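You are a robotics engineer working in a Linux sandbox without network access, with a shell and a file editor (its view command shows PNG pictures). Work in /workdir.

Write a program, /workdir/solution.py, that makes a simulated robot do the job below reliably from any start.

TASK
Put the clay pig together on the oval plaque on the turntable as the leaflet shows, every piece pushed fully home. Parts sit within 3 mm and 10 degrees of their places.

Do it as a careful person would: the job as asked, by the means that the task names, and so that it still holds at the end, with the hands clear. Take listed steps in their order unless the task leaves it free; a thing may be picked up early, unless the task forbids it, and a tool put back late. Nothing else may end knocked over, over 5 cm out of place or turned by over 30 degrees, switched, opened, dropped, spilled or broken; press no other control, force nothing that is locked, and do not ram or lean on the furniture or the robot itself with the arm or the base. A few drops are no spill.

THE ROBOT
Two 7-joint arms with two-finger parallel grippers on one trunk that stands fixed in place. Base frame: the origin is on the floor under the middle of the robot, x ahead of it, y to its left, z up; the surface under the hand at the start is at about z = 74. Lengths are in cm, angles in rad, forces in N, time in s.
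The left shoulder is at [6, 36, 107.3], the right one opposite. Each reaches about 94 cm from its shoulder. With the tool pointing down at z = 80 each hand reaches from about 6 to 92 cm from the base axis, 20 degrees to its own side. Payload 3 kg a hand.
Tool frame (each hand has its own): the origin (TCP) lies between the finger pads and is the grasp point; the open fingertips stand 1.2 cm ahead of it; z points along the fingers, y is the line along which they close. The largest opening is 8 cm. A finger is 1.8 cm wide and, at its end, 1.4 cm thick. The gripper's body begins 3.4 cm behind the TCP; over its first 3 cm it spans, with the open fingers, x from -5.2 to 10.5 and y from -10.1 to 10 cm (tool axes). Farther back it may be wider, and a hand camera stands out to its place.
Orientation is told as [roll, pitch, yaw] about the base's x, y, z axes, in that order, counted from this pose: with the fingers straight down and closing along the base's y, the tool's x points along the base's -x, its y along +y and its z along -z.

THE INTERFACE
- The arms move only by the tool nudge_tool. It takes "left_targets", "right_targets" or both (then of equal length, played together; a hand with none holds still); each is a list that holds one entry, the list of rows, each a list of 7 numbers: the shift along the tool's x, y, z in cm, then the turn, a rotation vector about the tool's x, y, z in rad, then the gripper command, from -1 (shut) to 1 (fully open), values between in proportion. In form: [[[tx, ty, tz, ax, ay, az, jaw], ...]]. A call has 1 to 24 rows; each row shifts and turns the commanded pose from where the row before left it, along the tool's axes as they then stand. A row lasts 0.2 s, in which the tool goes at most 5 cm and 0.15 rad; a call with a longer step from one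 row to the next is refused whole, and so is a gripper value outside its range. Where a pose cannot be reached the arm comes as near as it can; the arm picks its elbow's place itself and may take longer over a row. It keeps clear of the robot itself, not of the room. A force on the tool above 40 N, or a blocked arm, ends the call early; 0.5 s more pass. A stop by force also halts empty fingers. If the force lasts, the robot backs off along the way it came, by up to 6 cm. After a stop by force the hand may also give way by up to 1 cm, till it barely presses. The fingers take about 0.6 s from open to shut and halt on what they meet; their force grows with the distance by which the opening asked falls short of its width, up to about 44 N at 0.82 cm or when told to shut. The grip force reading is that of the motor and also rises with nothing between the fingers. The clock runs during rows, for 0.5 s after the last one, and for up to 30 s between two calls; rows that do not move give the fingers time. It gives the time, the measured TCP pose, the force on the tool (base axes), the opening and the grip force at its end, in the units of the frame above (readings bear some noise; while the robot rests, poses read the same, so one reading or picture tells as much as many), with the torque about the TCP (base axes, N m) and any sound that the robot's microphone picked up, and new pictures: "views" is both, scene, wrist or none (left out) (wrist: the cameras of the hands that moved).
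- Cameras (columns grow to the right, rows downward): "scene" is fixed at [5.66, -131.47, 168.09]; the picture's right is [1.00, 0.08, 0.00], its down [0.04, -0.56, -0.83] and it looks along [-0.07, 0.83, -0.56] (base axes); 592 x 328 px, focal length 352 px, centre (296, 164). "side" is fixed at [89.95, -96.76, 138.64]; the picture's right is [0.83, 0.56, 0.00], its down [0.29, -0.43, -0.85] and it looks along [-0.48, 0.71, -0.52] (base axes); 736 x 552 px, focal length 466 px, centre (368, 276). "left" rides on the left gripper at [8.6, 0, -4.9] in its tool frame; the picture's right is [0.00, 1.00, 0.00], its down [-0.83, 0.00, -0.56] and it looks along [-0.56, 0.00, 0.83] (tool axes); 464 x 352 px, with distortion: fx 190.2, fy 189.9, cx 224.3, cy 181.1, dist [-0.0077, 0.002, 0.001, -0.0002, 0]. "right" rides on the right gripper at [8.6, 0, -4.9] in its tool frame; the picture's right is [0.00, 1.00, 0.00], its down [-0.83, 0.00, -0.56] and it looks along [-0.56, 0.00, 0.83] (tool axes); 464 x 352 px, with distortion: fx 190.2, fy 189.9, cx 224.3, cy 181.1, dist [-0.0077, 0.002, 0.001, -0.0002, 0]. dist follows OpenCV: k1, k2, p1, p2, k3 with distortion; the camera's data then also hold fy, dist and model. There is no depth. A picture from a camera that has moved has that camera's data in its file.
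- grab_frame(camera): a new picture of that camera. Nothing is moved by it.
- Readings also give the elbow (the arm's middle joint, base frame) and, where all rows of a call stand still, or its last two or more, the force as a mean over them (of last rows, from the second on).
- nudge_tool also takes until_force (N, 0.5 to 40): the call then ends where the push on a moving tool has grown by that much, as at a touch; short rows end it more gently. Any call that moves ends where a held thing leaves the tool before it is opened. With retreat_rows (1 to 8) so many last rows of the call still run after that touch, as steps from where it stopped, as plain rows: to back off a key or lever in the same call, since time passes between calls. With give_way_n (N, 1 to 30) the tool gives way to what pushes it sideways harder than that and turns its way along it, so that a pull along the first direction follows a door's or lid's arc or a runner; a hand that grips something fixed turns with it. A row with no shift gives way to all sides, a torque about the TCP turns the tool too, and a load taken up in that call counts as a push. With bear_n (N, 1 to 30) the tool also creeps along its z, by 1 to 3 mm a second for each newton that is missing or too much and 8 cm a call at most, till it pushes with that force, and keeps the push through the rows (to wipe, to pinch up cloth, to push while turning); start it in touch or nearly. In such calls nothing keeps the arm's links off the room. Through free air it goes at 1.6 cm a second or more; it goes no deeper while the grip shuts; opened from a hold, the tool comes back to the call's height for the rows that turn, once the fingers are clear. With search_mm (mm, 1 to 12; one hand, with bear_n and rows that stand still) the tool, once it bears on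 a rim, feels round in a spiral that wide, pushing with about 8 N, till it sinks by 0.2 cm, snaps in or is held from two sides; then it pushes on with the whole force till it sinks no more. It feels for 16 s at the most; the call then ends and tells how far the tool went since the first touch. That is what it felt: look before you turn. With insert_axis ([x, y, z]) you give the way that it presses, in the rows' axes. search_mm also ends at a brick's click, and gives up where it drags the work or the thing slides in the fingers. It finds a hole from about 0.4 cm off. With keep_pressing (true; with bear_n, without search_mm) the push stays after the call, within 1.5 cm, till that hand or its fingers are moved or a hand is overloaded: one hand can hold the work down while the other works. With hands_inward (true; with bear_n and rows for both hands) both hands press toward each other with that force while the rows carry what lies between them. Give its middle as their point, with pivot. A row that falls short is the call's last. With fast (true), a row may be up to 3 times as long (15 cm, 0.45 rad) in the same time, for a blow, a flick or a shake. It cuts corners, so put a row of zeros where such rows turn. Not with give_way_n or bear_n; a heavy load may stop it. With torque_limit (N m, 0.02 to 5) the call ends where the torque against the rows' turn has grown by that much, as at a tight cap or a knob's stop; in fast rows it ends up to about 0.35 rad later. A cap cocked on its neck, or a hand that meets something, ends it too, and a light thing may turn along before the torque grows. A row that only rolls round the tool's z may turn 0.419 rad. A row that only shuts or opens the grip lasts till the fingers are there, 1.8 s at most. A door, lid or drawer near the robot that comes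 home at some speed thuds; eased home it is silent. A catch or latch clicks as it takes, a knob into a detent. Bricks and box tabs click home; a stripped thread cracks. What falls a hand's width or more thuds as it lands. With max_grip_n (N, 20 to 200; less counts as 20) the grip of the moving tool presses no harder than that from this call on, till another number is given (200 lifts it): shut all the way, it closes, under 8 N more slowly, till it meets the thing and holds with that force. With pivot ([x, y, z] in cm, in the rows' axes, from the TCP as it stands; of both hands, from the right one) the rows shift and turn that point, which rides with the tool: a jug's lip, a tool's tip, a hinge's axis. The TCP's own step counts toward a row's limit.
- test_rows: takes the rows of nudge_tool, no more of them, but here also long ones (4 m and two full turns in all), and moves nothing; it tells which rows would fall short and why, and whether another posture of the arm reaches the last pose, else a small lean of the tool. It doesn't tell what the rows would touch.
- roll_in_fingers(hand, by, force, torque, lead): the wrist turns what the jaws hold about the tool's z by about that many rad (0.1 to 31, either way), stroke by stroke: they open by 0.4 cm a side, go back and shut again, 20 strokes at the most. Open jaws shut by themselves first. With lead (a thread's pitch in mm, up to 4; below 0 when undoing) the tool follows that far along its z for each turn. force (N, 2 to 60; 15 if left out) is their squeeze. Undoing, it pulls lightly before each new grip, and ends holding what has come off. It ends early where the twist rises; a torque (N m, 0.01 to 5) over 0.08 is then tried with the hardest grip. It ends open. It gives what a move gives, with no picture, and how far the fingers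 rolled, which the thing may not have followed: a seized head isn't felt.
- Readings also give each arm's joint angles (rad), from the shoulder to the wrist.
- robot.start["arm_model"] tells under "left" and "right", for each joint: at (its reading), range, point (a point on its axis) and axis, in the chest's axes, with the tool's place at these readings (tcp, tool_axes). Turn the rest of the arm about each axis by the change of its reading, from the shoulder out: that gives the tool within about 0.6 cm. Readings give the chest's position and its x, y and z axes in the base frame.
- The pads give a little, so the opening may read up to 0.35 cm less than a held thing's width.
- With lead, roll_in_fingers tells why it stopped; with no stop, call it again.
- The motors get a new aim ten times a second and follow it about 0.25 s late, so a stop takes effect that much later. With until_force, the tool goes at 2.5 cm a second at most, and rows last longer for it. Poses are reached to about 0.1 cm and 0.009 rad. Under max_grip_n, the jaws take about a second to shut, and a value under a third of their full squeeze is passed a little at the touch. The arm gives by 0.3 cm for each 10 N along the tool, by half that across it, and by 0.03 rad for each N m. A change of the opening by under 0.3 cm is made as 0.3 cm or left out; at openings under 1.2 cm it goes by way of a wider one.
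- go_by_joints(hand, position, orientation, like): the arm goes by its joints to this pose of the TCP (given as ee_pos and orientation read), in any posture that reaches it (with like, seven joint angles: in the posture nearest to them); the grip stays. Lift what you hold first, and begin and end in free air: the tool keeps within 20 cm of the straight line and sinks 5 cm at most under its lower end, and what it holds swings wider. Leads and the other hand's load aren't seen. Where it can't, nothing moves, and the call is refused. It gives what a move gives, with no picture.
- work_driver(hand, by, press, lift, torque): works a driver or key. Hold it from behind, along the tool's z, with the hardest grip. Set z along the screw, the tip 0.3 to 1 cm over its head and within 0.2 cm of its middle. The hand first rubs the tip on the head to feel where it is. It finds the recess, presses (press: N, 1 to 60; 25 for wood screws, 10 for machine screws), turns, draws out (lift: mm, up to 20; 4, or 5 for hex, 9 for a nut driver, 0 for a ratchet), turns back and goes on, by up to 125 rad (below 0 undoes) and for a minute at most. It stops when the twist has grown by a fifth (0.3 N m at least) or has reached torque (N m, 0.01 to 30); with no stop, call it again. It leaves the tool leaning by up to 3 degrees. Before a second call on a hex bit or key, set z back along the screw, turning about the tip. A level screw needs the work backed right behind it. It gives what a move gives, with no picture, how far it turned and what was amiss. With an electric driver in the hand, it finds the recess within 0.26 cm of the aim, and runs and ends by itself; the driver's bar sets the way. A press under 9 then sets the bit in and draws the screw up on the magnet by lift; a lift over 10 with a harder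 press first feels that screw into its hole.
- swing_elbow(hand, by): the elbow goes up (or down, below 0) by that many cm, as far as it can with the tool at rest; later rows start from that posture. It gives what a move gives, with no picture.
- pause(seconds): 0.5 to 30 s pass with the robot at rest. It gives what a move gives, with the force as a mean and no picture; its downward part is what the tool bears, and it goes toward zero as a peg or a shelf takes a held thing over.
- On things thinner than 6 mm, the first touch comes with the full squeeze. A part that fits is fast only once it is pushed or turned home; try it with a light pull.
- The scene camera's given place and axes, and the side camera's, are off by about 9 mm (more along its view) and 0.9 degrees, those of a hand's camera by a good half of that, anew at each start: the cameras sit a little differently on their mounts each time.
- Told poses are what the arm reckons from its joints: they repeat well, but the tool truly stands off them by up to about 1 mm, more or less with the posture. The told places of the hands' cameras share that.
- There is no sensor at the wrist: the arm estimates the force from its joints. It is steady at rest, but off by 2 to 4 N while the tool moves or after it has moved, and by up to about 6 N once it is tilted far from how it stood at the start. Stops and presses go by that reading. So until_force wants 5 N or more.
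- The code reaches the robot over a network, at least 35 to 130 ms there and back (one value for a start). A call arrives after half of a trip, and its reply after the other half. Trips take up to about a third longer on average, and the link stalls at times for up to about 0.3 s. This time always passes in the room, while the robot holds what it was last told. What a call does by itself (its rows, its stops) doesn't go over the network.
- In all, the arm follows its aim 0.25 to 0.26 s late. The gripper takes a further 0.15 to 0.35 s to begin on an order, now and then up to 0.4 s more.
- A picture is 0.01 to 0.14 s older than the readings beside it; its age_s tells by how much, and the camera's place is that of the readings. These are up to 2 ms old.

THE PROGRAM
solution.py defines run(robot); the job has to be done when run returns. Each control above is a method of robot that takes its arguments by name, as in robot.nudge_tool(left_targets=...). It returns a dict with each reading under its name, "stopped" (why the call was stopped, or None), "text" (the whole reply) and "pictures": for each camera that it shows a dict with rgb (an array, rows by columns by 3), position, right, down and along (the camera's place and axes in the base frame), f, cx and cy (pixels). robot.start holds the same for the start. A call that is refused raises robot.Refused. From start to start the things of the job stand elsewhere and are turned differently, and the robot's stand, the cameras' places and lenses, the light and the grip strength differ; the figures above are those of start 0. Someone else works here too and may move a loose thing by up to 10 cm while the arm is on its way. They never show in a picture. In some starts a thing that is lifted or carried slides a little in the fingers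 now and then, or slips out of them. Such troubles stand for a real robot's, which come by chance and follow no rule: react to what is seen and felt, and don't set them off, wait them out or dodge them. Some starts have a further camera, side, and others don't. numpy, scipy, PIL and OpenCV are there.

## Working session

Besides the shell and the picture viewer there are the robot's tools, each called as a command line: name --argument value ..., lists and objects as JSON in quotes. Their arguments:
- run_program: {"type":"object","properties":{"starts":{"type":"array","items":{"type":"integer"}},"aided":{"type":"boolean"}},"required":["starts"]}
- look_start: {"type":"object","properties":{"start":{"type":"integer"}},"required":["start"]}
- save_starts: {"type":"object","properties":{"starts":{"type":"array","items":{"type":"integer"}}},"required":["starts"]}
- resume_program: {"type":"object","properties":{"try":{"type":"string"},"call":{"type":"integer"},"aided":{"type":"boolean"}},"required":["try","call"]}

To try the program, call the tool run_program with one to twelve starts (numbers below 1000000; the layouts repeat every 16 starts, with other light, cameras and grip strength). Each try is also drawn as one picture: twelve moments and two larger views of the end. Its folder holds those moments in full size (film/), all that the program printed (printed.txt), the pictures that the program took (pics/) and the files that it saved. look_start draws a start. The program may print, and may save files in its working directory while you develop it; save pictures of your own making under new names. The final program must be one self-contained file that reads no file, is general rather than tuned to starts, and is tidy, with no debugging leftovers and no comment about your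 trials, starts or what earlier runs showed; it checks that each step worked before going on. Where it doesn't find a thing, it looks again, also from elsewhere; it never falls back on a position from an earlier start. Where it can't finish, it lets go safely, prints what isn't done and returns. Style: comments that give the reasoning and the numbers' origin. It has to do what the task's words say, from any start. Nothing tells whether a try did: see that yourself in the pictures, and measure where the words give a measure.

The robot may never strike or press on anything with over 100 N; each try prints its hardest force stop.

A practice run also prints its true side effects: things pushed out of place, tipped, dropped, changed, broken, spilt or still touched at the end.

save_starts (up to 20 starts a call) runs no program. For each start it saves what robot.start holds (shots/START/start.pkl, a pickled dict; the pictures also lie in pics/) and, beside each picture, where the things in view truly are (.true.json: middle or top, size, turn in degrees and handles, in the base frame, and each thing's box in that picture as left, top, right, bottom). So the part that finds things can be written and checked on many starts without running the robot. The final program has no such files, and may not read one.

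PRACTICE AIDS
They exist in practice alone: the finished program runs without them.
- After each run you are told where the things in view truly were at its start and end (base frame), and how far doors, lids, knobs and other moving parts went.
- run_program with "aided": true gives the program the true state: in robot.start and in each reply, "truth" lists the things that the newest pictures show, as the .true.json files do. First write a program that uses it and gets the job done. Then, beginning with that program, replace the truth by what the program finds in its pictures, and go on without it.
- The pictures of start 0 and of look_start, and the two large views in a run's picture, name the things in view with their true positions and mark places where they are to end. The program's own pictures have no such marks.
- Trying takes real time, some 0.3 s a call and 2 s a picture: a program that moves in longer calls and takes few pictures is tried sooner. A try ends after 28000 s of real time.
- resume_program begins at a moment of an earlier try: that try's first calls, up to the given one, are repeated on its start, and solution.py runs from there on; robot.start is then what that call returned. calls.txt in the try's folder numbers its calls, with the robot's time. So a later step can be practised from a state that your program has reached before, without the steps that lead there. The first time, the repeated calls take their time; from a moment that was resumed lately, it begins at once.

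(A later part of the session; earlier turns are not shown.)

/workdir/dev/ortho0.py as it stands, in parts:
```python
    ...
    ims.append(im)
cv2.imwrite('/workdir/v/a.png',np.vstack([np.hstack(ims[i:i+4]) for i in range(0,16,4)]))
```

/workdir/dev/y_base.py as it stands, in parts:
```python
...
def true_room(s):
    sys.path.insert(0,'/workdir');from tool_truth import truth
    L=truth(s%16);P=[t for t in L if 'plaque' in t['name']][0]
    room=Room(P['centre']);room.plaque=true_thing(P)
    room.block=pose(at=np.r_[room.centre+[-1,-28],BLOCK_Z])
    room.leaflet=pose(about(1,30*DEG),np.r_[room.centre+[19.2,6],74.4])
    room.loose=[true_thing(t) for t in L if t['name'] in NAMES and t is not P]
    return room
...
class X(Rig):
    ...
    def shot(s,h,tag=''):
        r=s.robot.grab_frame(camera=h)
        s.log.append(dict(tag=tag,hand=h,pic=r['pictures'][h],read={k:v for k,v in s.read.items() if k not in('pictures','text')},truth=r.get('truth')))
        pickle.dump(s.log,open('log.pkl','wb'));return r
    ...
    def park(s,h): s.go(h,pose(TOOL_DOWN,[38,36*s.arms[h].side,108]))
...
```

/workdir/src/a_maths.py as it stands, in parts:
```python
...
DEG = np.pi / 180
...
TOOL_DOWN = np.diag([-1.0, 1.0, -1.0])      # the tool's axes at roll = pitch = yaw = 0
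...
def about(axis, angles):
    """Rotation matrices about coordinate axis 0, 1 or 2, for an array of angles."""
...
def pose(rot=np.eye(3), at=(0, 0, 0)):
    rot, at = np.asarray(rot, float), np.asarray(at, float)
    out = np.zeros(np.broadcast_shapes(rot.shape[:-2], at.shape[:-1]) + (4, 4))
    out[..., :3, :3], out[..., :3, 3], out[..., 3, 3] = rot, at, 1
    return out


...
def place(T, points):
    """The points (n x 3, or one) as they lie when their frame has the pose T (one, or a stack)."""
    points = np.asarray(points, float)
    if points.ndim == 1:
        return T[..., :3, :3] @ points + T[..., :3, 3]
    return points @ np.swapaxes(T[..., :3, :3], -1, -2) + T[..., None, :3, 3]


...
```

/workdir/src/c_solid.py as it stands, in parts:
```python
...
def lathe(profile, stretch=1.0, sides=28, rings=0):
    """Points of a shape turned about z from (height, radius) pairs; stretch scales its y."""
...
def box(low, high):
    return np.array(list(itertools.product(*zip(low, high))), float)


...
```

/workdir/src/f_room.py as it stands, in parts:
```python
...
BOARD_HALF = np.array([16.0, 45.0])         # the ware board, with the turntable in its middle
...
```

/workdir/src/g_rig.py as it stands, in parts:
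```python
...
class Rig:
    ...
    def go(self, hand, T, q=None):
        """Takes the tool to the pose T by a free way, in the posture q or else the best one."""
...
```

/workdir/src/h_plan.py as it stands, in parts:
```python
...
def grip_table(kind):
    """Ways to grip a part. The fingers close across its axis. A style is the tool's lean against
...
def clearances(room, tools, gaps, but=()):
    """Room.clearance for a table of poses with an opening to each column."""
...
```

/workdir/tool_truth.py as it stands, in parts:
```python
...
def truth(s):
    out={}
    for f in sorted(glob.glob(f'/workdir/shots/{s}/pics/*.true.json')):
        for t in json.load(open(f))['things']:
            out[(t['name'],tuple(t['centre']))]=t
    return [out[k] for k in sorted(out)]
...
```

```bash
cd /workdir; ./lastlog | grep -v go_by | cut -c1-200
```

```text
   TRUE oval clay plaque [65.0, -0.5, 85.9] -91.0 0 
#2  124.9 l nudge 1r [0. 0. 0.] j3.3  -> [60.77, -3.06, 84.03] F[-1.53, 0.83, 0.17] M[-0.16, -0.14, 0.25] g3.33/0.0 
#3  126.1 l nudge 3r [ 0.01  0.01 -6.  ] j3.3  -> [60.81, -2.99, 90.07] F[-0.8, -0.3, -1.4] M[-0.21, -0.06, 0.04] g3.33/0.1 
== arm right phi 38.0
#6  134.5 r nudge 1r [0. 0. 0.] j3.3  -> [37.98, -35.96, 107.99] F[-0.64, -0.21, -0.71] M[0.47, 0.01, 0.13] g3.24/0.0 
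#8  138.6 r nudge 4r [0.  0.  5.5] j3.3  -> [47.96, -26.37, 77.31] F[0.7, 3.1, -0.1] M[-0.11, -0.04, 0.34] g3.24/0.1 
#10  139.8 r nudge 1r [0. 0. 0.] j0.0  -> [47.96, -26.38, 77.3] F[0.75, 2.89, -0.22] M[-0.1, -0.03, 0.33] g1.53/44.1 
#12  141.5 r nudge 5r [ 2.44  0.   -8.67] j0.0  -> [49.19, -23.35, 85.73] F[0.7, 1.9, -1.7] M[-0.15, 0.17, 0.13] g1.53/44.1 
   TRUE clay arm [49.1, -23.4, 84.5] -102.0 0 
#16  145.9 r nudge 3r [-1.28  0.    1.67] j0.0  -> [62.25, -4.58, 87.64] F[-1.6, 0.4, -0.5] M[0.12, -0.13, -0.23] g1.53/44.2 
   TRUE clay arm [63.0, -3.8, 86.9] -101.0 64 
   TRUE oval clay plaque [65.0, -0.5, 85.9] -91.0 0 
      above home 1.61 lateral [ 0.05 -0.02  0.03] push 0.6
#18  147.4 r nudge 4r [-0.32  0.    0.41] j0.0 {'until_force': 8} -> [62.54, -4.28, 87.37] F[-1.3, 0.2, -0.6] M[0.2, -0.13, -0.13] g1.53/43.8 
      above home 1.12 lateral [ 0.02 -0.04 -0.02] push 0.4
#19  148.4 r nudge 2r [-0.12 -0.    0.16] j0.0 {'until_force': 8} -> [62.63, -4.1, 87.31] F[-1.2, -0.1, 0.1] M[0.25, -0.11, -0.1] g1.53/44.0 
      above home 0.92 lateral [-0.02  0.02  0.  ] push 0.9
#20  149.6 r nudge 3r [-0.18  0.    0.24] j0.0 {'until_force': 8} -> [62.89, -3.94, 87.2] F[-1.5, 0.4, -0.8] M[0.21, -0.03, -0.14] g1.53/44.3 
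      above home 0.61 lateral [ 0.04 -0.02  0.03] push 0.4
#21  150.5 r nudge 2r [-0.18 -0.    0.24] j0.0 {'until_force': 8} -> [63.04, -3.72, 87.05] F[-1.4, 0.5, 0.2] M[0.1, -0.22, -0.2] g1.53/43.9 
      above home 0.31 lateral [0.   0.   0.01] push 0.7
#22  151.7 r nudge 3r [-0.18  0.    0.24] j0.0 {'until_force': 8} -> [63.25, -3.54, 86.92] F[-1.9, -0.7, 1.2] M[0.2, -0.22, -0.06] g1.53/44.2 
      above home 0.00 lateral [ 0.02 -0.01  0.01] push 2.2
#23  152.7 r nudge 2r [-0.12  0.    0.16] j0.0 {'until_force': 8} -> [63.34, -3.45, 86.9] F[-2.5, -2.4, 1.6] M[0.22, -0.2, -0.03] g1.53/44.4 
      above home -0.12 lateral [0.03 0.   0.04] push 3.8
   TRUE clay arm [64.1, -2.7, 86.2] -101.0 65 
   TRUE clay pig body [66.2, -0.5, 85.0] -91.0 0 
   TRUE oval clay plaque [65.0, -0.5, 85.9] -91.0 0 
#25  154.2 r nudge 1r [0. 0. 0.] j2.5  -> [63.33, -3.44, 86.9] F[-1.1, -0.64, -0.31] M[0.19, -0.18, -0.04] g2.52/0.1 
#26  155.1 r nudge 2r [ 0.  0. -5.] j2.5  -> [61.47, -4.78, 91.21] F[0.0, 0.3, -0.5] M[0.21, -0.05, -0.05] g2.52/0.1 
   TRUE clay arm [64.0, -2.8, 86.2] -99.0 71 
   TRUE oval clay plaque [65.0, -0.5, 85.9] -91.0 0 
== collar left phi 7.0
#29  160.3 l nudge 1r [0. 0. 0.] j5.7  -> [38.01, 35.96, 108.0] F[-2.11, 2.73, 1.07] M[-0.39, -0.02, 0.05] g5.73/0.1 
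#31  165.1 l nudge 4r [-0.  -0.   5.5] j5.7  -> [73.51, 14.67, 76.31] F[-1.6, 1.3, 0.4] M[-0.29, -0.05, 0.36] g5.73/0.1 
#33  166.9 l nudge 1r [0. 0. 0.] j0.0  -> [73.5, 14.68, 76.27] F[-1.79, 1.85, 0.03] M[-0.35, -0.02, 0.32] g3.93/44.1 
#35  168.5 l nudge 5r [ 0.52  0.   -9.47] j0.0  -> [73.87, 15.26, 85.76] F[0.0, 1.6, -3.2] M[-0.42, 0.26, -0.03] g3.93/43.6 
   TRUE clay collar [74.0, 15.6, 84.9] 116.0 0 
#40  175.4 l nudge 3r [-0.27  0.    2.08] j0.0  -> [66.21, -0.09, 92.8] F[-2.1, 1.9, -1.1] M[-0.35, -0.08, 0.09] g3.93/43.7 
   TRUE clay collar [66.2, -0.5, 92.0] -30.0 0 
   TRUE oval clay plaque [65.0, -0.5, 85.9] -91.0 0 
      above home 3.59 lateral [0.   0.02 0.  ] push -1.1
#42  176.9 l nudge 4r [-0.08  0.    0.59] j0.0 {'until_force': 8} -> [66.21, -0.1, 92.19] F[-0.6, 1.8, -0.5] M[-0.29, 0.14, 0.31] g3.93/44.1 
      above home 2.98 lateral [0.   0.01 0.  ] push -0.5
#43  177.9 l nudge 2r [-0.04  0.    0.3 ] j0.0 {'until_force': 8} -> [66.24, -0.11, 91.92] F[0.1, 1.1, -1.1] M[-0.18, 0.18, 0.28] g3.93/43.6 
      above home 2.71 lateral [0.03 0.   0.  ] push -1.1
#44  181.6 l nudge 16r [-0.31  0.    2.35] j0.0 {'until_force': 8} -> [66.27, -0.11, 89.43] F[-0.7, 1.4, -1.4] M[-0.18, 0.13, 0.35] g3.93/43.6 
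      above home 0.22 lateral [0.06 0.   0.  ] push -1.4
#45  182.6 l nudge 2r [-0.04  0.    0.3 ] j0.0 {'until_force': 8} -> [66.16, -0.13, 89.19] F[-0.3, 1.6, -0.1] M[-0.25, 0.12, 0.28] g3.93/43.9 
      above home -0.02 lateral [-0.05 -0.02 -0.  ] push -0.1
#46  183.6 l nudge 2r [-0.03  0.    0.2 ] j0.0 {'until_force': 8} -> [66.18, -0.15, 89.17] F[-1.1, 2.2, 3.9] M[-0.21, 0.13, 0.3] g3.93/43.7 
      above home -0.04 lateral [-0.03 -0.04 -0.  ] push 3.9
   TRUE clay collar [66.2, -0.5, 88.3] -30.0 0 
   TRUE oval clay plaque [65.0, -0.5, 85.9] -91.0 0 
#48  185.1 l nudge 1r [0. 0. 0.] j4.9  -> [66.18, -0.14, 89.17] F[-0.31, 1.58, 0.35] M[-0.27, 0.11, 0.29] g4.92/0.0 
#49  186.1 l nudge 2r [ 0. -0. -5.] j4.9  -> [66.18, -0.77, 93.88] F[-2.1, 0.6, -0.4] M[-0.2, -0.07, 0.02] g4.92/0.2 
   TRUE clay collar [66.2, -0.5, 88.3] -30.0 0 
   TRUE oval clay plaque [65.0, -0.5, 85.9] -91.0 0 
== head left phi 0.0
#51  190.0 l nudge 1r [0. 0. 0.] j6.9  -> [66.19, -0.77, 93.88] F[-2.69, 0.22, 0.03] M[-0.24, -0.15, -0.04] g6.93/0.1 
#53  193.9 l nudge 4r [0.  0.  5.5] j6.9  -> [72.1, 33.99, 77.42] F[0.3, 0.1, -1.9] M[-0.13, 0.07, 0.15] g6.93/0.1 
#55  195.7 l nudge 1r [0. 0. 0.] j0.0  -> [72.09, 34.0, 77.41] F[0.74, 0.28, -1.82] M[-0.17, 0.12, 0.15] g5.28/44.4 
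#57  197.3 l nudge 5r [ 0.   0.  -9.5] j0.0  -> [72.1, 34.04, 86.87] F[-1.6, 1.7, -1.2] M[-0.27, -0.06, 0.05] g5.28/43.8 
   TRUE clay pig head [72.1, 34.0, 86.6] -90.0 0 
#60  201.6 l nudge 3r [0.  0.  2.1] j0.0  -> [66.18, -0.53, 93.74] F[-2.3, -0.1, -3.1] M[-0.05, -0.13, 0.27] g5.28/43.6 
   TRUE clay pig head [66.2, -0.5, 93.6] -91.0 0 
   TRUE oval clay plaque [65.0, -0.5, 85.9] -91.0 0 
      above home 2.35 lateral [-0.02 -0.01  0.  ] push -3.1
#62  203.3 l nudge 5r [0.  0.  0.6] j0.0 {'until_force': 8} -> [66.17, -0.49, 93.22] F[-1.2, -0.5, -2.8] M[-0.05, -0.02, 0.43] g5.28/44.4 
      above home 1.83 lateral [-0.03  0.03  0.  ] push -2.8
#63  204.3 l nudge 2r [0.  0.  0.3] j0.0 {'until_force': 8} -> [66.21, -0.52, 92.89] F[-2.0, 0.0, -1.1] M[-0.13, -0.17, 0.32] g5.28/43.9 
      above home 1.50 lateral [0.01 0.   0.  ] push -1.1
#64  206.6 l nudge 9r [0.   0.   1.22] j0.0 {'until_force': 8} -> [66.26, -0.53, 91.7] F[-1.5, 2.3, -1.9] M[-0.3, -0.07, 0.28] g5.28/44.3 
      above home 0.31 lateral [ 0.06 -0.01  0.  ] push -1.9
#65  207.6 l nudge 2r [0.  0.  0.3] j0.0 {'until_force': 8} -> [66.24, -0.54, 91.41] F[-1.4, 1.3, -1.4] M[-0.14, 0.08, 0.37] g5.28/44.0 
      above home 0.02 lateral [ 0.04 -0.02  0.  ] push -1.4
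#66  208.6 l nudge 2r [0.  0.  0.2] j0.0 {'until_force': 8} -> [66.24, -0.55, 91.4] F[-1.9, 1.8, 1.9] M[-0.09, 0.1, 0.38] g5.28/43.7 
      above home 0.02 lateral [ 0.04 -0.03  0.  ] push 1.9
   TRUE clay pig head [66.3, -0.5, 91.2] -91.0 0 
   TRUE oval clay plaque [65.0, -0.5, 85.9] -91.0 0 
#68  210.2 l nudge 1r [0. 0. 0.] j6.3  -> [66.24, -0.55, 91.4] F[-1.24, 1.38, -1.45] M[-0.2, 0.03, 0.34] g6.27/0.1 
#69  211.4 l nudge 3r [ 0.  0. -5.] j6.3  -> [66.18, -0.51, 96.25] F[-3.3, 2.4, -1.6] M[-0.34, -0.31, 0.02] g6.27/0.1 
   TRUE clay pig head [66.3, -0.5, 91.2] -91.0 0 
   TRUE oval clay plaque [65.0, -0.5, 85.9] -91.0 0 
== ear right phi 90.0
#72  216.0 r nudge 1r [0. 0. 0.] j3.7  -> [37.99, -36.0, 108.0] F[-0.68, -0.1, 1.61] M[0.0, -0.11, 0.19] g3.72/0.1 
#75  221.4 r nudge 4r [0.  0.  5.5] j3.7  -> [75.94, -36.7, 76.35] F[0.0, 1.1, 0.5] M[-0.05, 0.1, 0.09] g3.72/0.1 
#77  222.7 r nudge 1r [0. 0. 0.] j0.0  -> [75.93, -36.7, 76.31] F[-0.03, 1.0, 0.35] M[-0.06, 0.14, 0.06] g1.95/44.1 
#79  224.4 r nudge 5r [ 0.   0.  -9.5] j0.0  -> [75.86, -36.71, 85.78] F[0.0, 0.0, -1.1] M[0.17, -0.05, 0.03] g1.95/44.0 
   TRUE clay ear [75.6, -36.0, 85.0] 17.0 90 
#84  231.5 r nudge 3r [-2.1  0.   0. ] j0.0  -> [65.28, -4.79, 94.73] F[-1.0, -2.1, -2.5] M[0.13, -0.29, 0.0] g1.95/44.2 
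   TRUE clay ear [66.1, -4.2, 94.2] 91.0 49 
   TRUE oval clay plaque [65.0, -0.5, 85.9] -91.0 0 
      above home 1.63 lateral [-0.03  0.    0.  ] push -0.0
#86  233.2 r nudge 5r [-0.6  0.   0. ] j0.0 {'until_force': 8} -> [65.33, -4.29, 94.33] F[-0.1, -2.2, -2.2] M[0.17, -0.25, -0.03] g1.95/44.0 
      above home 0.99 lateral [0.02 0.02 0.02] push 0.2
#87  234.4 r nudge 3r [-0.3  0.  -0. ] j0.0 {'until_force': 8} -> [65.32, -4.06, 94.11] F[-0.1, -2.4, -2.4] M[0.17, -0.27, 0.11] g1.95/43.7 
      above home 0.67 lateral [0.   0.01 0.01] push 0.2
#88  235.5 r nudge 3r [-0.42  0.    0.  ] j0.0 {'until_force': 8} -> [65.29, -3.77, 93.85] F[-1.5, -2.4, -2.5] M[0.18, -0.18, 0.1] g1.95/44.0 
      above home 0.28 lateral [-0.03  0.    0.  ] push 0.2
#89  236.7 r nudge 3r [-0.3  0.   0. ] j0.0 {'until_force': 8} -> [65.29, -3.61, 93.65] F[-1.1, -2.1, -1.6] M[0.16, -0.13, 0.14] g1.95/43.8 
      above home 0.03 lateral [-0.04 -0.03 -0.03] push 0.5
#90  237.7 r nudge 2r [-0.2  0.   0. ] j0.0 {'until_force': 8} -> [65.37, -3.5, 93.63] F[-0.3, -4.1, 0.6] M[0.2, -0.25, 0.12] g1.95/43.4 
      above home -0.07 lateral [0.04 0.01 0.01] push 3.5
   TRUE clay ear [66.1, -2.9, 93.1] 91.0 49 
   TRUE oval clay plaque [65.0, -0.5, 85.9] -89.0 0 
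#92  238.9 r nudge 1r [0. 0. 0.] j3.0  -> [65.36, -3.39, 93.55] F[-0.45, -2.46, -0.88] M[0.26, -0.19, 0.07] g2.94/0.2 
#93  240.1 r nudge 3r [ 0.  0. -5.] j3.0  -> [60.36, -3.32, 93.58] F[-0.3, -1.0, -1.7] M[0.1, -0.2, -0.09] g2.94/0.1 
   TRUE clay ear [66.3, -3.1, 93.0] 91.0 57 
   TRUE oval clay plaque [65.1, -0.5, 85.9] -88.0 0 
== hat right phi 0.0
#95  243.9 r nudge 1r [0. 0. 0.] j3.4  -> [60.28, -3.33, 93.55] F[-0.46, -1.18, -1.86] M[0.15, -0.19, -0.04] g3.45/0.1 
#100  253.7 r nudge 4r [0.  0.  5.5] j3.4  -> [52.57, -29.51, 77.37] F[0.4, 0.2, 1.2] M[0.08, -0.18, 0.31] g3.45/0.1 
#102  255.0 r nudge 1r [0. 0. 0.] j0.0  -> [52.56, -29.5, 77.38] F[0.23, 0.36, 1.16] M[0.07, -0.2, 0.3] g1.68/44.3 
#104  256.6 r nudge 5r [ 0.   0.  -9.5] j0.0  -> [52.56, -29.52, 86.95] F[-1.4, 1.4, 0.5] M[0.19, -0.15, 0.05] g1.68/44.6 
   TRUE pointed clay hat [52.6, -29.5, 86.5] -30.0 0 
#109  263.2 r nudge 3r [0.  0.  2.1] j0.0  -> [66.3, -0.48, 96.58] F[-2.3, 1.6, 0.8] M[-0.05, -0.34, 0.11] g1.68/43.7 
   TRUE pointed clay hat [66.3, -0.5, 96.2] -118.0 0 
   TRUE oval clay plaque [65.1, -0.5, 85.9] -88.0 0 
      above home 1.61 lateral [ 0.   -0.02  0.  ] push 0.8
#111  264.8 r nudge 5r [0.  0.  0.6] j0.0 {'until_force': 8} -> [66.33, -0.49, 95.98] F[-1.8, 1.5, 0.8] M[-0.02, -0.36, 0.05] g1.68/43.9 
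      above home 1.02 lateral [ 0.03 -0.03  0.  ] push 0.8
#112  265.8 r nudge 2r [0.  0.  0.3] j0.0 {'until_force': 8} -> [66.34, -0.44, 95.63] F[-1.0, 1.6, 0.4] M[-0.05, -0.22, 0.02] g1.68/44.2 
      above home 0.66 lateral [0.04 0.02 0.  ] push 0.4
#113  267.0 r nudge 3r [0.   0.   0.42] j0.0 {'until_force': 8} -> [66.31, -0.45, 95.27] F[-0.9, 1.8, 0.5] M[-0.05, -0.2, 0.21] g1.68/44.1 
      above home 0.30 lateral [0.01 0.01 0.  ] push 0.5
#114  267.9 r nudge 2r [0.  0.  0.3] j0.0 {'until_force': 8} -> [66.31, -0.44, 94.94] F[-1.3, 1.5, 1.1] M[-0.03, -0.23, 0.22] g1.68/43.7 
      above home -0.03 lateral [0.01 0.02 0.  ] push 1.1
#115  268.9 r nudge 2r [0.  0.  0.2] j0.0 {'until_force': 8} -> [66.31, -0.44, 94.84] F[-1.7, 1.3, 2.3] M[-0.02, -0.2, 0.24] g1.68/44.2 
      above home -0.12 lateral [0.01 0.02 0.  ] push 2.3
   TRUE pointed clay hat [66.3, -0.4, 94.4] -118.0 0 
   TRUE oval clay plaque [65.1, -0.5, 85.9] -88.0 0 
#117  270.2 r nudge 1r [0. 0. 0.] j2.7  -> [66.29, -0.43, 94.7] F[-1.06, 1.34, 1.58] M[-0.09, -0.11, 0.26] g2.67/0.0 
#118  271.4 r nudge 3r [ 0.  0. -5.] j2.7  -> [66.28, -0.47, 99.7] F[-0.4, 0.3, -0.5] M[0.13, -0.16, 0.26] g2.67/0.1 
   TRUE pointed clay hat [66.3, -0.4, 94.4] -118.0 0 
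   TRUE oval clay plaque [65.1, -0.5, 85.9] -88.0 0 
   TRUE clay arm [64.2, -2.8, 86.1] -102.0 71 
   TRUE clay pig body [66.3, -0.4, 85.0] -88.0 0 
   TRUE clay collar [66.2, -0.5, 88.3] -27.0 0 
   TRUE pointed clay hat [66.3, -0.4, 94.4] -118.0 0 
   TRUE clay ear [66.3, -3.1, 93.0] 91.0 57 
   TRUE clay pig head [66.3, -0.4, 91.2] -89.0 0 
   TRUE clay trotter [61.5, -3.2, 83.3] -88.0 0 
   TRUE clay apple [65.3, -6.2, 83.5] 150.0 0 
   TRUE oval clay plaque [65.1, -0.5, 85.9] -88.0 0 
```

View /workdir/runs/012_start0/film.png

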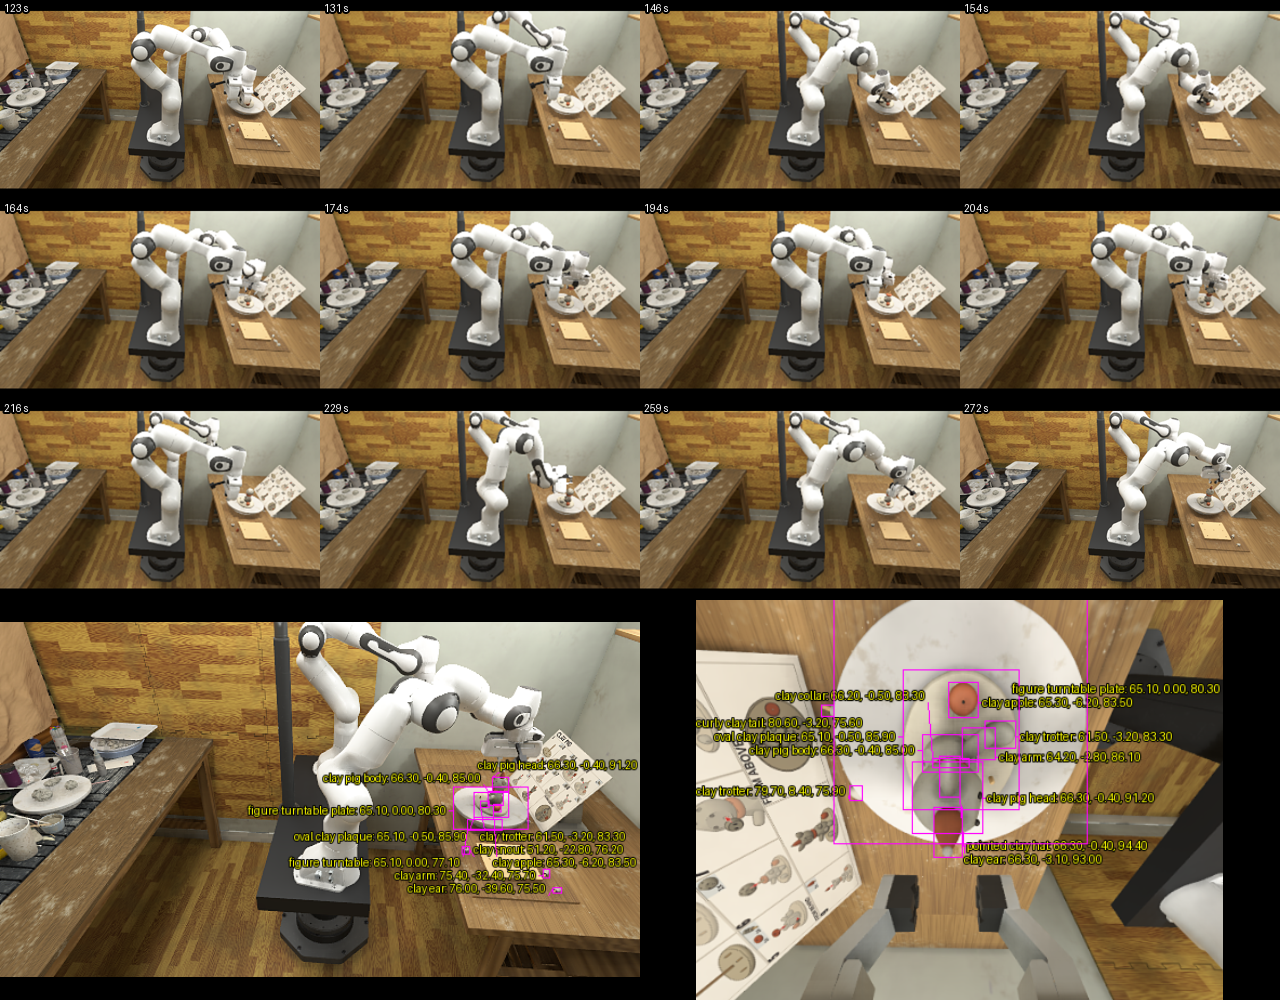

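```bash
cd /workdir
ls runs/012_start0/film; python3 - <<'E'
import pickle,cv2,numpy as np
L=pickle.load(open('runs/012_start0/log.pkl','rb'))
print(len(L)); print(L[-1]['truth'])
idx=[1,2,3,4,5,6,10,16,19,20,22,23,28,29,30,31]
ims=[cv2.putText(L[i]['pic']['rgb'][:300,40:424,::-1].copy(),f"{i} {L[i]['tag']}",(3,15),0,.5,(0,255,255),1) for i in idx if i<len(L)]
while len(ims)%4: ims.append(ims[0]*0)
cv2.imwrite('v/a.png',np.vstack([np.hstack(ims[i:i+4]) for i in range(0,len(ims),4)]))
E
```

```text
00_123s.png
01_131s.png
02_146s.png
03_154s.png
04_164s.png
05_174s.png
06_194s.png
07_204s.png
08_216s.png
09_229s.png
10_259s.png
11_272s.png
32
[{'name': 'clay arm', 'centre': [64.2, -2.8, 86.1], 'size': [1.6, 1.6, 4.1], 'yaw': -102.0, 'tilt': 71, 'foot_top_z': [84.6, 87.7]}, {'name': 'clay arm', 'centre': [75.4, -32.4, 75.7], 'size': [1.6, 1.6, 4.1], 'yaw': 146.0, 'tilt': 89, 'foot_top_z': [74.9, 76.5]}, {'name': 'curly clay tail', 'centre': [80.6, -3.2, 75.6], 'size': [1.4, 1.4, 3.5], 'yaw': -109.0, 'tilt': 90, 'foot_top_z': [74.9, 76.3]}, {'name': 'clay pig body', 'centre': [66.3, -0.4, 85.0], 'size': [5.5, 5.4, 5.5], 'yaw': -88.0, 'tilt': 0, 'foot_top_z': [82.3, 87.8]}, {'name': 'clay collar', 'centre': [66.2, -0.5, 88.3], 'size': [4.0, 4.0, 1.1], 'yaw': -27.0, 'tilt': 0, 'foot_top_z': [87.8, 88.9]}, {'name': 'clay snout', 'centre': [51.2, -22.8, 76.2], 'size': [2.2, 2.2, 2.7], 'yaw': 179.0, 'tilt': 180, 'foot_top_z': [74.9, 77.6]}, {'name': 'pointed clay hat', 'centre': [66.3, -0.4, 94.4], 'size': [1.8, 1.8, 4.1], 'yaw': -118.0, 'tilt': 0, 'foot_top_z': [92.3, 96.4]}, {'name': 'clay ear', 'centre': [76.0, -39.6, 75.5], 'size': [2.1, 1.2, 3.9], 'yaw': 124.0, 'tilt': 90, 'foot_top_z': [74.9, 76.1]}, {'name': 'clay ear', 'centre': [66.3, -3.1, 93.0], 'size': [2.1, 1.2, 3.9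], 'yaw': 91.0, 'tilt': 57, 'foot_top_z': [91.1, 95.0]}, {'name': 'clay pig head', 'centre': [66.3, -0.4, 91.2], 'size': [5.3, 5.2, 4.6], 'yaw': -89.0, 'tilt': 0, 'foot_top_z': [88.9, 93.5]}, {'name': 'clay trotter', 'centre': [61.5, -3.2, 83.3], 'size': [2.3, 3.1, 2.1], 'yaw': -88.0, 'tilt': 0, 'foot_top_z': [82.3, 84.4]}, {'name': 'clay trotter', 'centre': [79.7, 8.4, 75.9], 'size': [2.3, 3.1, 2.1], 'yaw': -107.0, 'tilt': 0, 'foot_top_z': [74.9, 77.0]}, {'name': 'clay apple', 'centre': [65.3, -6.2, 83.5], 'size': [2.6, 2.6, 2.4], 'yaw': 150.0, 'tilt': 0, 'foot_top_z': [82.3, 84.7]}, {'name': 'oval clay plaque', 'centre': [65.1, -0.5, 85.9], 'size': [15.9, 12.4, 10.0], 'yaw': -88.0, 'tilt': 0, 'foot_top_z': [80.9, 90.9]}, {'name': 'figure turntable plate', 'centre': [65.1, 0.0, 80.3], 'handles': [[79.0, -0.2, 80.3]], 'moves': 'turns', 'axis': [0.0, 0.0, 1.0], 'pivot': [65.1, 0.0, 74.9], 'now': -0.8, 'shut_open': [0.0, 360.0]}, {'name': 'figure turntable', 'centre': [65.1, 0.0, 77.1], 'size': [17.9, 17.9, 4.4], 'yaw': -90.0, 'tilt': 0, 'foot_top_z': [74.9, 79.3]}]
```

```bash
cd /workdir; cat > /tmp/t.py <<'E'
__name__='x';exec(open('/workdir/dev/plan_all.py').read())
import matplotlib
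E
python3 -c "import matplotlib" 2>&1; cat > dev/layouts.py <<'E'
__name__='x';exec(open('/workdir/dev/plan_all.py').read())
ims=[];k=5.2
for s in range(16):
    room=true_room(s);im=np.full((int(48*k),int(98*k),3),255,np.uint8)
    uv=lambda p:((np.c_[49-(p[:,1]-room.centre[1]),24-(p[:,0]-room.centre[0])])*k*8).astype(np.int32)
    def poly(p,c,fill=False):
        h=cv2.convexHull(uv(p))
        (cv2.fillConvexPoly(im,h,c,cv2.LINE_AA,3) if fill else cv2.polylines(im,[h],True,c,1,cv2.LINE_AA,3))
    poly(box(np.r_[room.centre-BOARD_HALF,0],np.r_[room.centre+BOARD_HALF,0]),(180,180,180));poly(place(room.block,box([-8.5]*3,[8.5]*3)),(0,150,200));poly(lathe([(0,14)])+np.r_[room.centre,0],(0,0,0))
    for t in room.loose:
        grips,w,gc=grip_table(t.kind)
        c=clearances(room,t.T@grips,w+.7,[t]).max()
        col=(0,0,255) if c<.05 else (0,160,255) if c<.15 else (90,90,90)
        for so in t.solids:
            if so.colour!='dark': poly(place(t.T,so.points),col,True)
        u=uv(t.T[None,:3,3])[0]//8;tilt=np.degrees(np.arccos(t.T[2,2]))
        cv2.putText(im,t.kind[:2]+('' if tilt<5 else f'{tilt:.0f}'),(u[0]+6,u[1]+4),0,.35,(255,0,0),1,cv2.LINE_AA)
    cv2.putText(im,str(s),(3,15),0,.5,(0,0,0),1);ims.append(im)
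ims+=[ims[0]*0]*2
cv2.imwrite('/workdir/v/a.png',np.vstack([np.hstack(ims[i:i+3]) for i in range(0,18,3)]))
E
python3 dev/layouts.py
```

```text
Traceback (most recent call last):
  File "<string>", line 1, in <module>
    import matplotlib
ModuleNotFoundError: No module named 'matplotlib'
```

View /workdir/v/a.png

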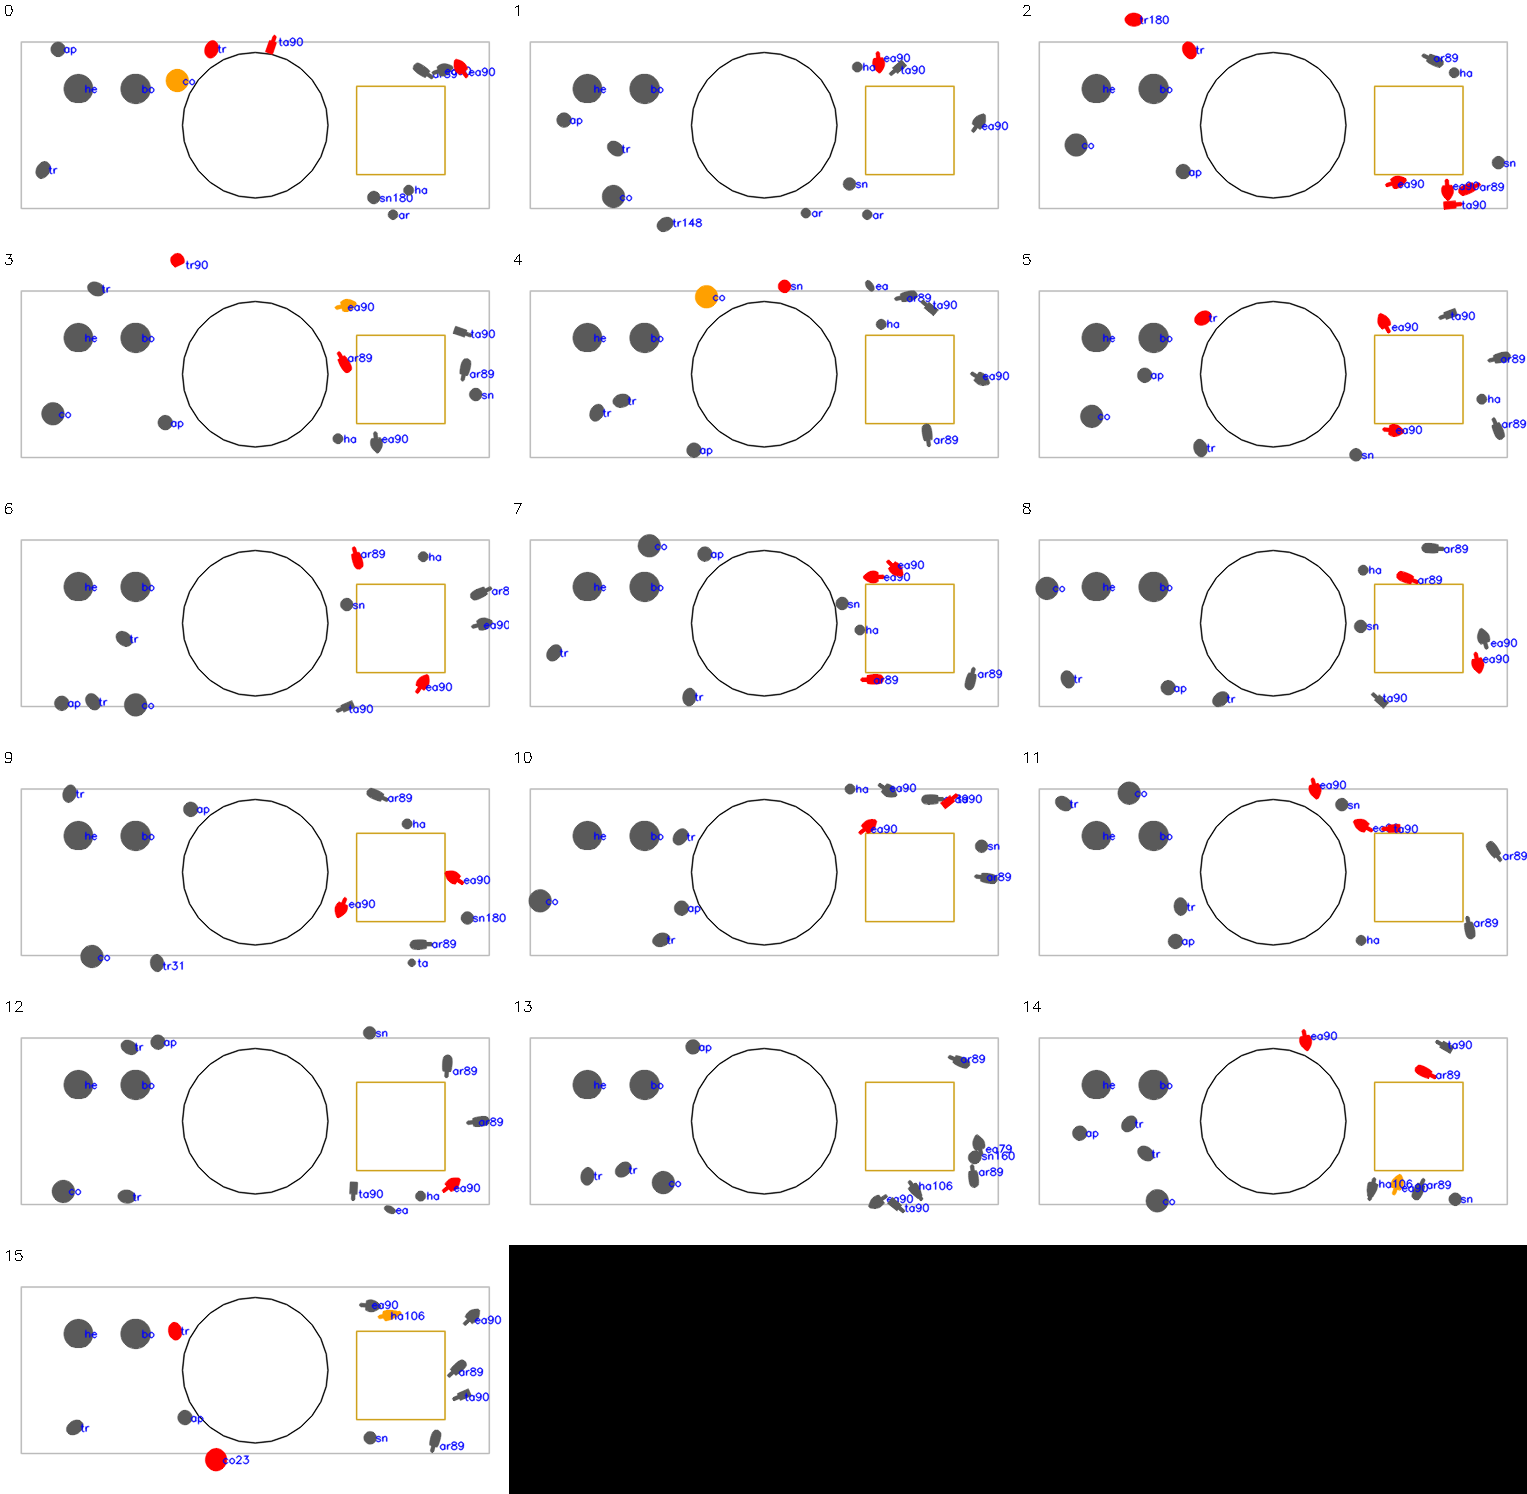

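```bash
cd /workdir
cat > dev/e9.py <<'E'
SURVEY=[(-13,35,0,15),(9,35,-45,25),(-2,26,-90,10),(7,12,-75,28),(-15,11,-20,8)]
def run(robot):
    import os
    s=int(os.getcwd().split('start')[-1]) if 'start' in os.getcwd() else 2
    x=X(robot,s);P=x.room.centre;t0=time.time()
    x.room.leaflet=pose(about(1,30*DEG),np.r_[P+[18,3],74.4])
    for h,side in(('left',1),('right',-1)):
        if h=='left': x.park('right')
        else: x.park('left')
        for cx,cy,yaw,back in SURVEY:
            R=about(2,side*yaw*DEG)@about(1,back*DEG)@TOOL_DOWN
            try: x.go(h,pose(R,np.r_[P+[cx,side*cy],97]-R@[8.6,0,-4.9]));x.shot(h,'survey')
            except Setback as e: print('setback',e,cx,cy)
    print('real',time.time()-t0,time.strftime('%X'))
E
./build_x e9; ./fakerun 2 30
```

```text
#1    2.7 r go_by  -> [38.0, -36.0, 108.0] F[0, 0, 0] M[0, 0, 0] g8.0/0 
#2    4.7 l go_by  -> [54.14, 25.0, 90.04] F[0, 0, 0] M[0, 0, 0] g8.0/0 
#4    8.4 l go_by  -> [73.15, 20.95, 88.92] F[0, 0, 0] M[0, 0, 0] g8.0/0 
#6   11.6 l go_by  -> [58.1, 8.38, 90.68] F[0, 0, 0] M[0, 0, 0] g8.0/0 
setback a pose is out of reach 7 12
#8   15.7 l go_by  -> [52.46, -1.68, 90.95] F[0, 0, 0] M[0, 0, 0] g8.0/0 
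#10   19.6 l go_by  -> [38.0, 36.0, 108.0] F[0, 0, 0] M[0, 0, 0] g8.0/0 
#11   23.0 r go_by  -> [54.14, -45.0, 90.04] F[0, 0, 0] M[0, 0, 0] g8.0/0 
#13   26.2 r go_by  -> [73.15, -40.95, 88.92] F[0, 0, 0] M[0, 0, 0] g8.0/0 
#15   29.5 r go_by  -> [58.1, -28.38, 90.68] F[0, 0, 0] M[0, 0, 0] g8.0/0 
#17   32.5 r go_by  -> [68.47, -16.89, 88.64] F[0, 0, 0] M[0, 0, 0] g8.0/0 
#19   34.1 r go_by  -> [68.96, -15.07, 100.17] F[0, 0, 0] M[0, 0, 0] g8.0/0 
#20   37.5 r go_by  -> [52.46, -18.32, 90.95] F[0, 0, 0] M[0, 0, 0] g8.0/0 
real 0.3062868118286133 08:07:30
```

run_program --starts '[0,2,4,7]'

```text
start 0: the program ran to its end; ended at 35 s after 24 calls; force stops 0; side effects: none; picture: runs/013_start0/film.png
truly, at the start (base frame, cm): clay arm middle [47.9, -26.5, 76.0], turned -102.0 degrees; clay arm middle [75.4, -32.4, 75.7], turned 146.0 degrees; curly clay tail middle [80.6, -3.2, 75.6], turned -109.0 degrees; clay pig body middle [72.1, 23.0, 77.6], turned -90.0 degrees; clay collar middle [73.7, 15.0, 75.4], turned 116.0 degrees; clay snout middle [51.2, -22.8, 76.2], turned 179.0 degrees; pointed clay hat middle [52.6, -29.5, 76.9], turned -30.0 degrees; clay ear middle [76.0, -39.6, 75.5], turned 124.0 degrees; clay ear middle [75.7, -36.0, 75.5], turned 17.0 degrees; clay pig head middle [72.1, 34.0, 77.2], turned -90.0 degrees; clay trotter middle [56.5, 40.8, 75.9], turned 61.0 degrees; clay trotter middle [79.7, 8.4, 75.9], turned -107.0 degrees; clay apple middle [79.7, 37.9, 76.1], turned 115.0 degrees; oval clay plaque middle [65.1, 0.0, 85.9], turned -90.0 degrees; figure turntable plate middle [65.1, 0.0, 80.3], turned to 0.0 degrees (shut 0.0, open 360.0); dowel block middle [64.1, -28.0, 75.8], turned -90.0 degrees
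truly, at the end (base frame, cm): clay arm middle [47.9, -26.5, 76.0], turned -102.0 degrees; clay arm middle [75.4, -32.4, 75.7], turned 146.0 degrees; curly clay tail middle [80.6, -3.2, 75.6], turned -109.0 degrees; clay pig body middle [72.1, 23.0, 77.6], turned -90.0 degrees; clay collar middle [73.7, 15.0, 75.4], turned 116.0 degrees; clay snout middle [51.2, -22.8, 76.2], turned 179.0 degrees; pointed clay hat middle [52.6, -29.5, 76.9], turned -30.0 degrees; clay ear middle [76.0, -39.6, 75.5], turned 124.0 degrees; clay ear middle [75.7, -36.0, 75.5], turned 17.0 degrees; clay pig head middle [72.1, 34.0, 77.2], turned -90.0 degrees; clay trotter middle [56.5, 40.8, 75.9], turned 61.0 degrees; clay trotter middle [79.7, 8.4, 75.9], turned -107.0 degrees; clay apple middle [79.7, 37.9, 76.1], turned 115.0 degrees; oval clay plaque middle [65.1, 0.0, 85.9], turned -90.0 degrees; figure turntable plate middle [65.1, 0.0, 80.3], turned to 0.0 degrees (shut 0.0, open 360.0); figure turntable middle [65.1, 0.0, 77.1], turned -90.0 degrees
truly, parts that move: figure turntable plate turns from 0 (shut) to 360 (open) degrees: 0 at the start, 0 to 0 on the way, 0 at the end

start 2: the program ran to its end; ended at 26 s after 21 calls; force stops 0; side effects: none; picture: runs/013_start2/film.png
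truly, at the start (base frame, cm): clay arm middle [72.7, -40.6, 75.7], turned -25.0 degrees; clay arm middle [48.0, -47.8, 75.7], turned -158.0 degrees; curly clay tail middle [44.8, -44.5, 75.6], turned -175.0 degrees; clay pig body middle [67.1, 13.0, 77.6], turned -90.0 degrees; clay collar middle [56.3, 27.9, 75.4], turned -29.0 degrees; clay snout middle [52.9, -53.3, 76.2], turned -116.0 degrees; pointed clay hat middle [70.2, -44.8, 76.9], turned 39.0 degrees; clay ear middle [49.1, -33.6, 75.5], turned 16.0 degrees; clay ear middle [47.7, -43.5, 75.5], turned -86.0 degrees; clay pig head middle [67.1, 24.0, 77.2], turned -90.0 degrees; clay trotter middle [80.4, 16.8, 75.0], turned -1.0 degrees; clay trotter middle [74.5, 6.1, 75.9], turned -65.0 degrees; clay apple middle [51.2, 7.3, 76.1], turned 84.0 degrees; dowel block middle [59.1, -38.0, 75.8], turned -90.0 degrees; oval clay plaque middle [60.1, -10.0, 85.9], turned -90.0 degrees; figure turntable plate middle [60.1, -10.0, 80.3], turned to 0.0 degrees (shut 0.0, open 360.0)
truly, at the end (base frame, cm): clay arm middle [72.7, -40.6, 75.7], turned -25.0 degrees; clay arm middle [48.0, -47.8, 75.7], turned -158.0 degrees; curly clay tail middle [44.8, -44.5, 75.6], turned -175.0 degrees; clay pig body middle [67.1, 13.0, 77.6], turned -90.0 degrees; clay collar middle [56.3, 27.9, 75.4], turned -29.0 degrees; clay snout middle [52.9, -53.3, 76.2], turned -116.0 degrees; pointed clay hat middle [70.2, -44.8, 76.9], turned 39.0 degrees; clay ear middle [49.1, -33.6, 75.5], turned 16.0 degrees; clay ear middle [47.7, -43.5, 75.5], turned -86.0 degrees; clay pig head middle [67.1, 24.0, 77.2], turned -90.0 degrees; clay trotter middle [80.4, 16.8, 75.0], turned -1.0 degrees; clay trotter middle [74.5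, 6.1, 75.9], turned -65.0 degrees; clay apple middle [51.2, 7.3, 76.1], turned 84.0 degrees; oval clay plaque middle [60.1, -10.0, 85.9], turned -90.0 degrees; figure turntable plate middle [60.1, -10.0, 80.3], turned to 0.0 degrees (shut 0.0, open 360.0); figure turntable middle [60.1, -10.0, 77.1], turned -90.0 degrees
truly, parts that move: figure turntable plate turns from 0 (shut) to 360 (open) degrees: 0 at the start, 0 to 0 on the way, 0 at the end

start 4: the program ran to its end; ended at 20 s after 14 calls; force stops 0; side effects: none; picture: runs/013_start4/film.png
truly, at the start (base frame, cm): clay arm middle [58.3, -26.4, 75.7], turned 98.0 degrees; clay arm middle [85.0, -22.2, 75.7], turned 12.0 degrees; curly clay tail middle [83.0, -26.7, 75.6], turned -39.0 degrees; clay pig body middle [77.1, 28.0, 77.6], turned -90.0 degrees; clay collar middle [85.0, 16.1, 75.4], turned -140.0 degrees; clay snout middle [87.0, 1.1, 75.3], turned -32.0 degrees; pointed clay hat middle [79.7, -17.5, 76.9], turned -99.0 degrees; clay ear middle [87.1, -15.3, 75.9], turned 33.0 degrees; clay ear middle [69.3, -36.5, 75.5], turned -31.0 degrees; clay pig head middle [77.1, 39.0, 77.2], turned -90.0 degrees; clay trotter middle [62.7, 37.2, 75.9], turned -116.0 degrees; clay trotter middle [65.0, 32.4, 75.9], turned -169.0 degrees; clay apple middle [55.5, 18.5, 76.1], turned 72.0 degrees; dowel block middle [69.1, -23.0, 75.8], turned -90.0 degrees; oval clay plaque middle [70.1, 5.0, 85.9], turned -90.0 degrees; figure turntable plate middle [70.1, 5.0, 80.3], turned to 0.0 degrees (shut 0.0, open 360.0)
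truly, at the end (base frame, cm): clay arm middle [58.3, -26.4, 75.7], turned 98.0 degrees; clay arm middle [85.0, -22.2, 75.7], turned 12.0 degrees; curly clay tail middle [83.0, -26.7, 75.6], turned -39.0 degrees; clay pig body middle [77.1, 28.0, 77.6], turned -90.0 degrees; clay collar middle [85.0, 16.1, 75.4], turned -140.0 degrees; clay snout middle [87.0, 1.1, 75.3], turned -32.0 degrees; pointed clay hat middle [79.7, -17.5, 76.9], turned -99.0 degrees; clay ear middle [87.1, -15.3, 75.9], turned 33.0 degrees; clay ear middle [69.3, -36.5, 75.5], turned -31.0 degrees; clay pig head middle [77.1, 39.0, 77.2], turned -90.0 degrees; clay trotter middle [62.7, 37.2, 75.9], turned -116.0 degrees; clay trotter middle [65.0, 32.4, 75.9], turned -169.0 degrees; clay apple middle [55.5, 18.5, 76.1], turned 72.0 degrees; oval clay plaque middle [70.1, 5.0, 85.9], turned -90.0 degrees; figure turntable plate middle [70.1, 5.0, 80.3], turned to 0.0 degrees (shut 0.0, open 360.0); figure turntable middle [70.1, 5.0, 77.1], turned -90.0 degrees
truly, parts that move: figure turntable plate turns from 0 (shut) to 360 (open) degrees: 0 at the start, 0 to 0 on the way, 0 at the end

start 7: the program ran to its end; ended at 33 s after 24 calls; force stops 0; side effects: none; picture: runs/013_start7/film.png
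truly, at the start (base frame, cm): clay arm middle [49.3, -15.7, 75.7], turned 2.0 degrees; clay arm middle [49.5, -34.8, 75.7], turned -104.0 degrees; clay pig body middle [67.1, 28.0, 77.6], turned -90.0 degrees; clay collar middle [75.0, 27.1, 75.4], turned -24.0 degrees; clay snout middle [63.9, -10.0, 76.2], turned 56.0 degrees; pointed clay hat middle [58.8, -13.4, 76.9], turned 176.0 degrees; clay ear middle [70.7, -20.1, 75.5], turned -45.0 degrees; clay ear middle [69.0, -16.1, 75.5], turned -179.0 degrees; clay pig head middle [67.1, 39.0, 77.2], turned -90.0 degrees; clay trotter middle [45.9, 19.4, 75.9], turned 84.0 degrees; clay trotter middle [54.4, 45.4, 75.9], turned -126.0 degrees; clay apple middle [73.4, 16.4, 76.1], turned 9.0 degrees; oval clay plaque middle [60.1, 5.0, 85.9], turned -90.0 degrees; figure turntable plate middle [60.1, 5.0, 80.3], turned to -0.0 degrees (shut 0.0, open 360.0); figure turntable middle [60.1, 5.0, 77.1], turned -90.0 degrees; figure ware board middle [60.1, 5.0, 74.4], turned -90.0 degrees
truly, at the end (base frame, cm): clay arm middle [49.3, -15.7, 75.7], turned 2.0 degrees; clay arm middle [49.5, -34.8, 75.7], turned -104.0 degrees; curly clay tail middle [49.2, -24.1, 75.6], turned -34.0 degrees; clay pig body middle [67.1, 28.0, 77.6], turned -90.0 degrees; clay collar middle [75.0, 27.1, 75.4], turned -24.0 degrees; clay snout middle [63.9, -10.0, 76.2], turned 56.0 degrees; pointed clay hat middle [58.8, -13.4, 76.9], turned 176.0 degrees; clay ear middle [70.7, -20.1, 75.5], turned -45.0 degrees; clay ear middle [69.0, -16.1, 75.5], turned -179.0 degrees; clay pig head middle [67.1, 39.0, 77.2], turned -90.0 degrees; clay trotter middle [45.9, 19.4, 75.9], turned 84.0 degrees; clay trotter middle [54.4,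 45.4, 75.9], turned -126.0 degrees; clay apple middle [73.4, 16.4, 76.1], turned 9.0 degrees; oval clay plaque middle [60.1, 5.0, 85.9], turned -90.0 degrees; figure turntable plate middle [60.1, 5.0, 80.3], turned to -0.0 degrees (shut 0.0, open 360.0); figure turntable middle [60.1, 5.0, 77.1], turned -90.0 degrees
truly, parts that move: figure turntable plate turns from 0 (shut) to 360 (open) degrees: -0 at the start, -0 to -0 on the way, -0 at the end
```

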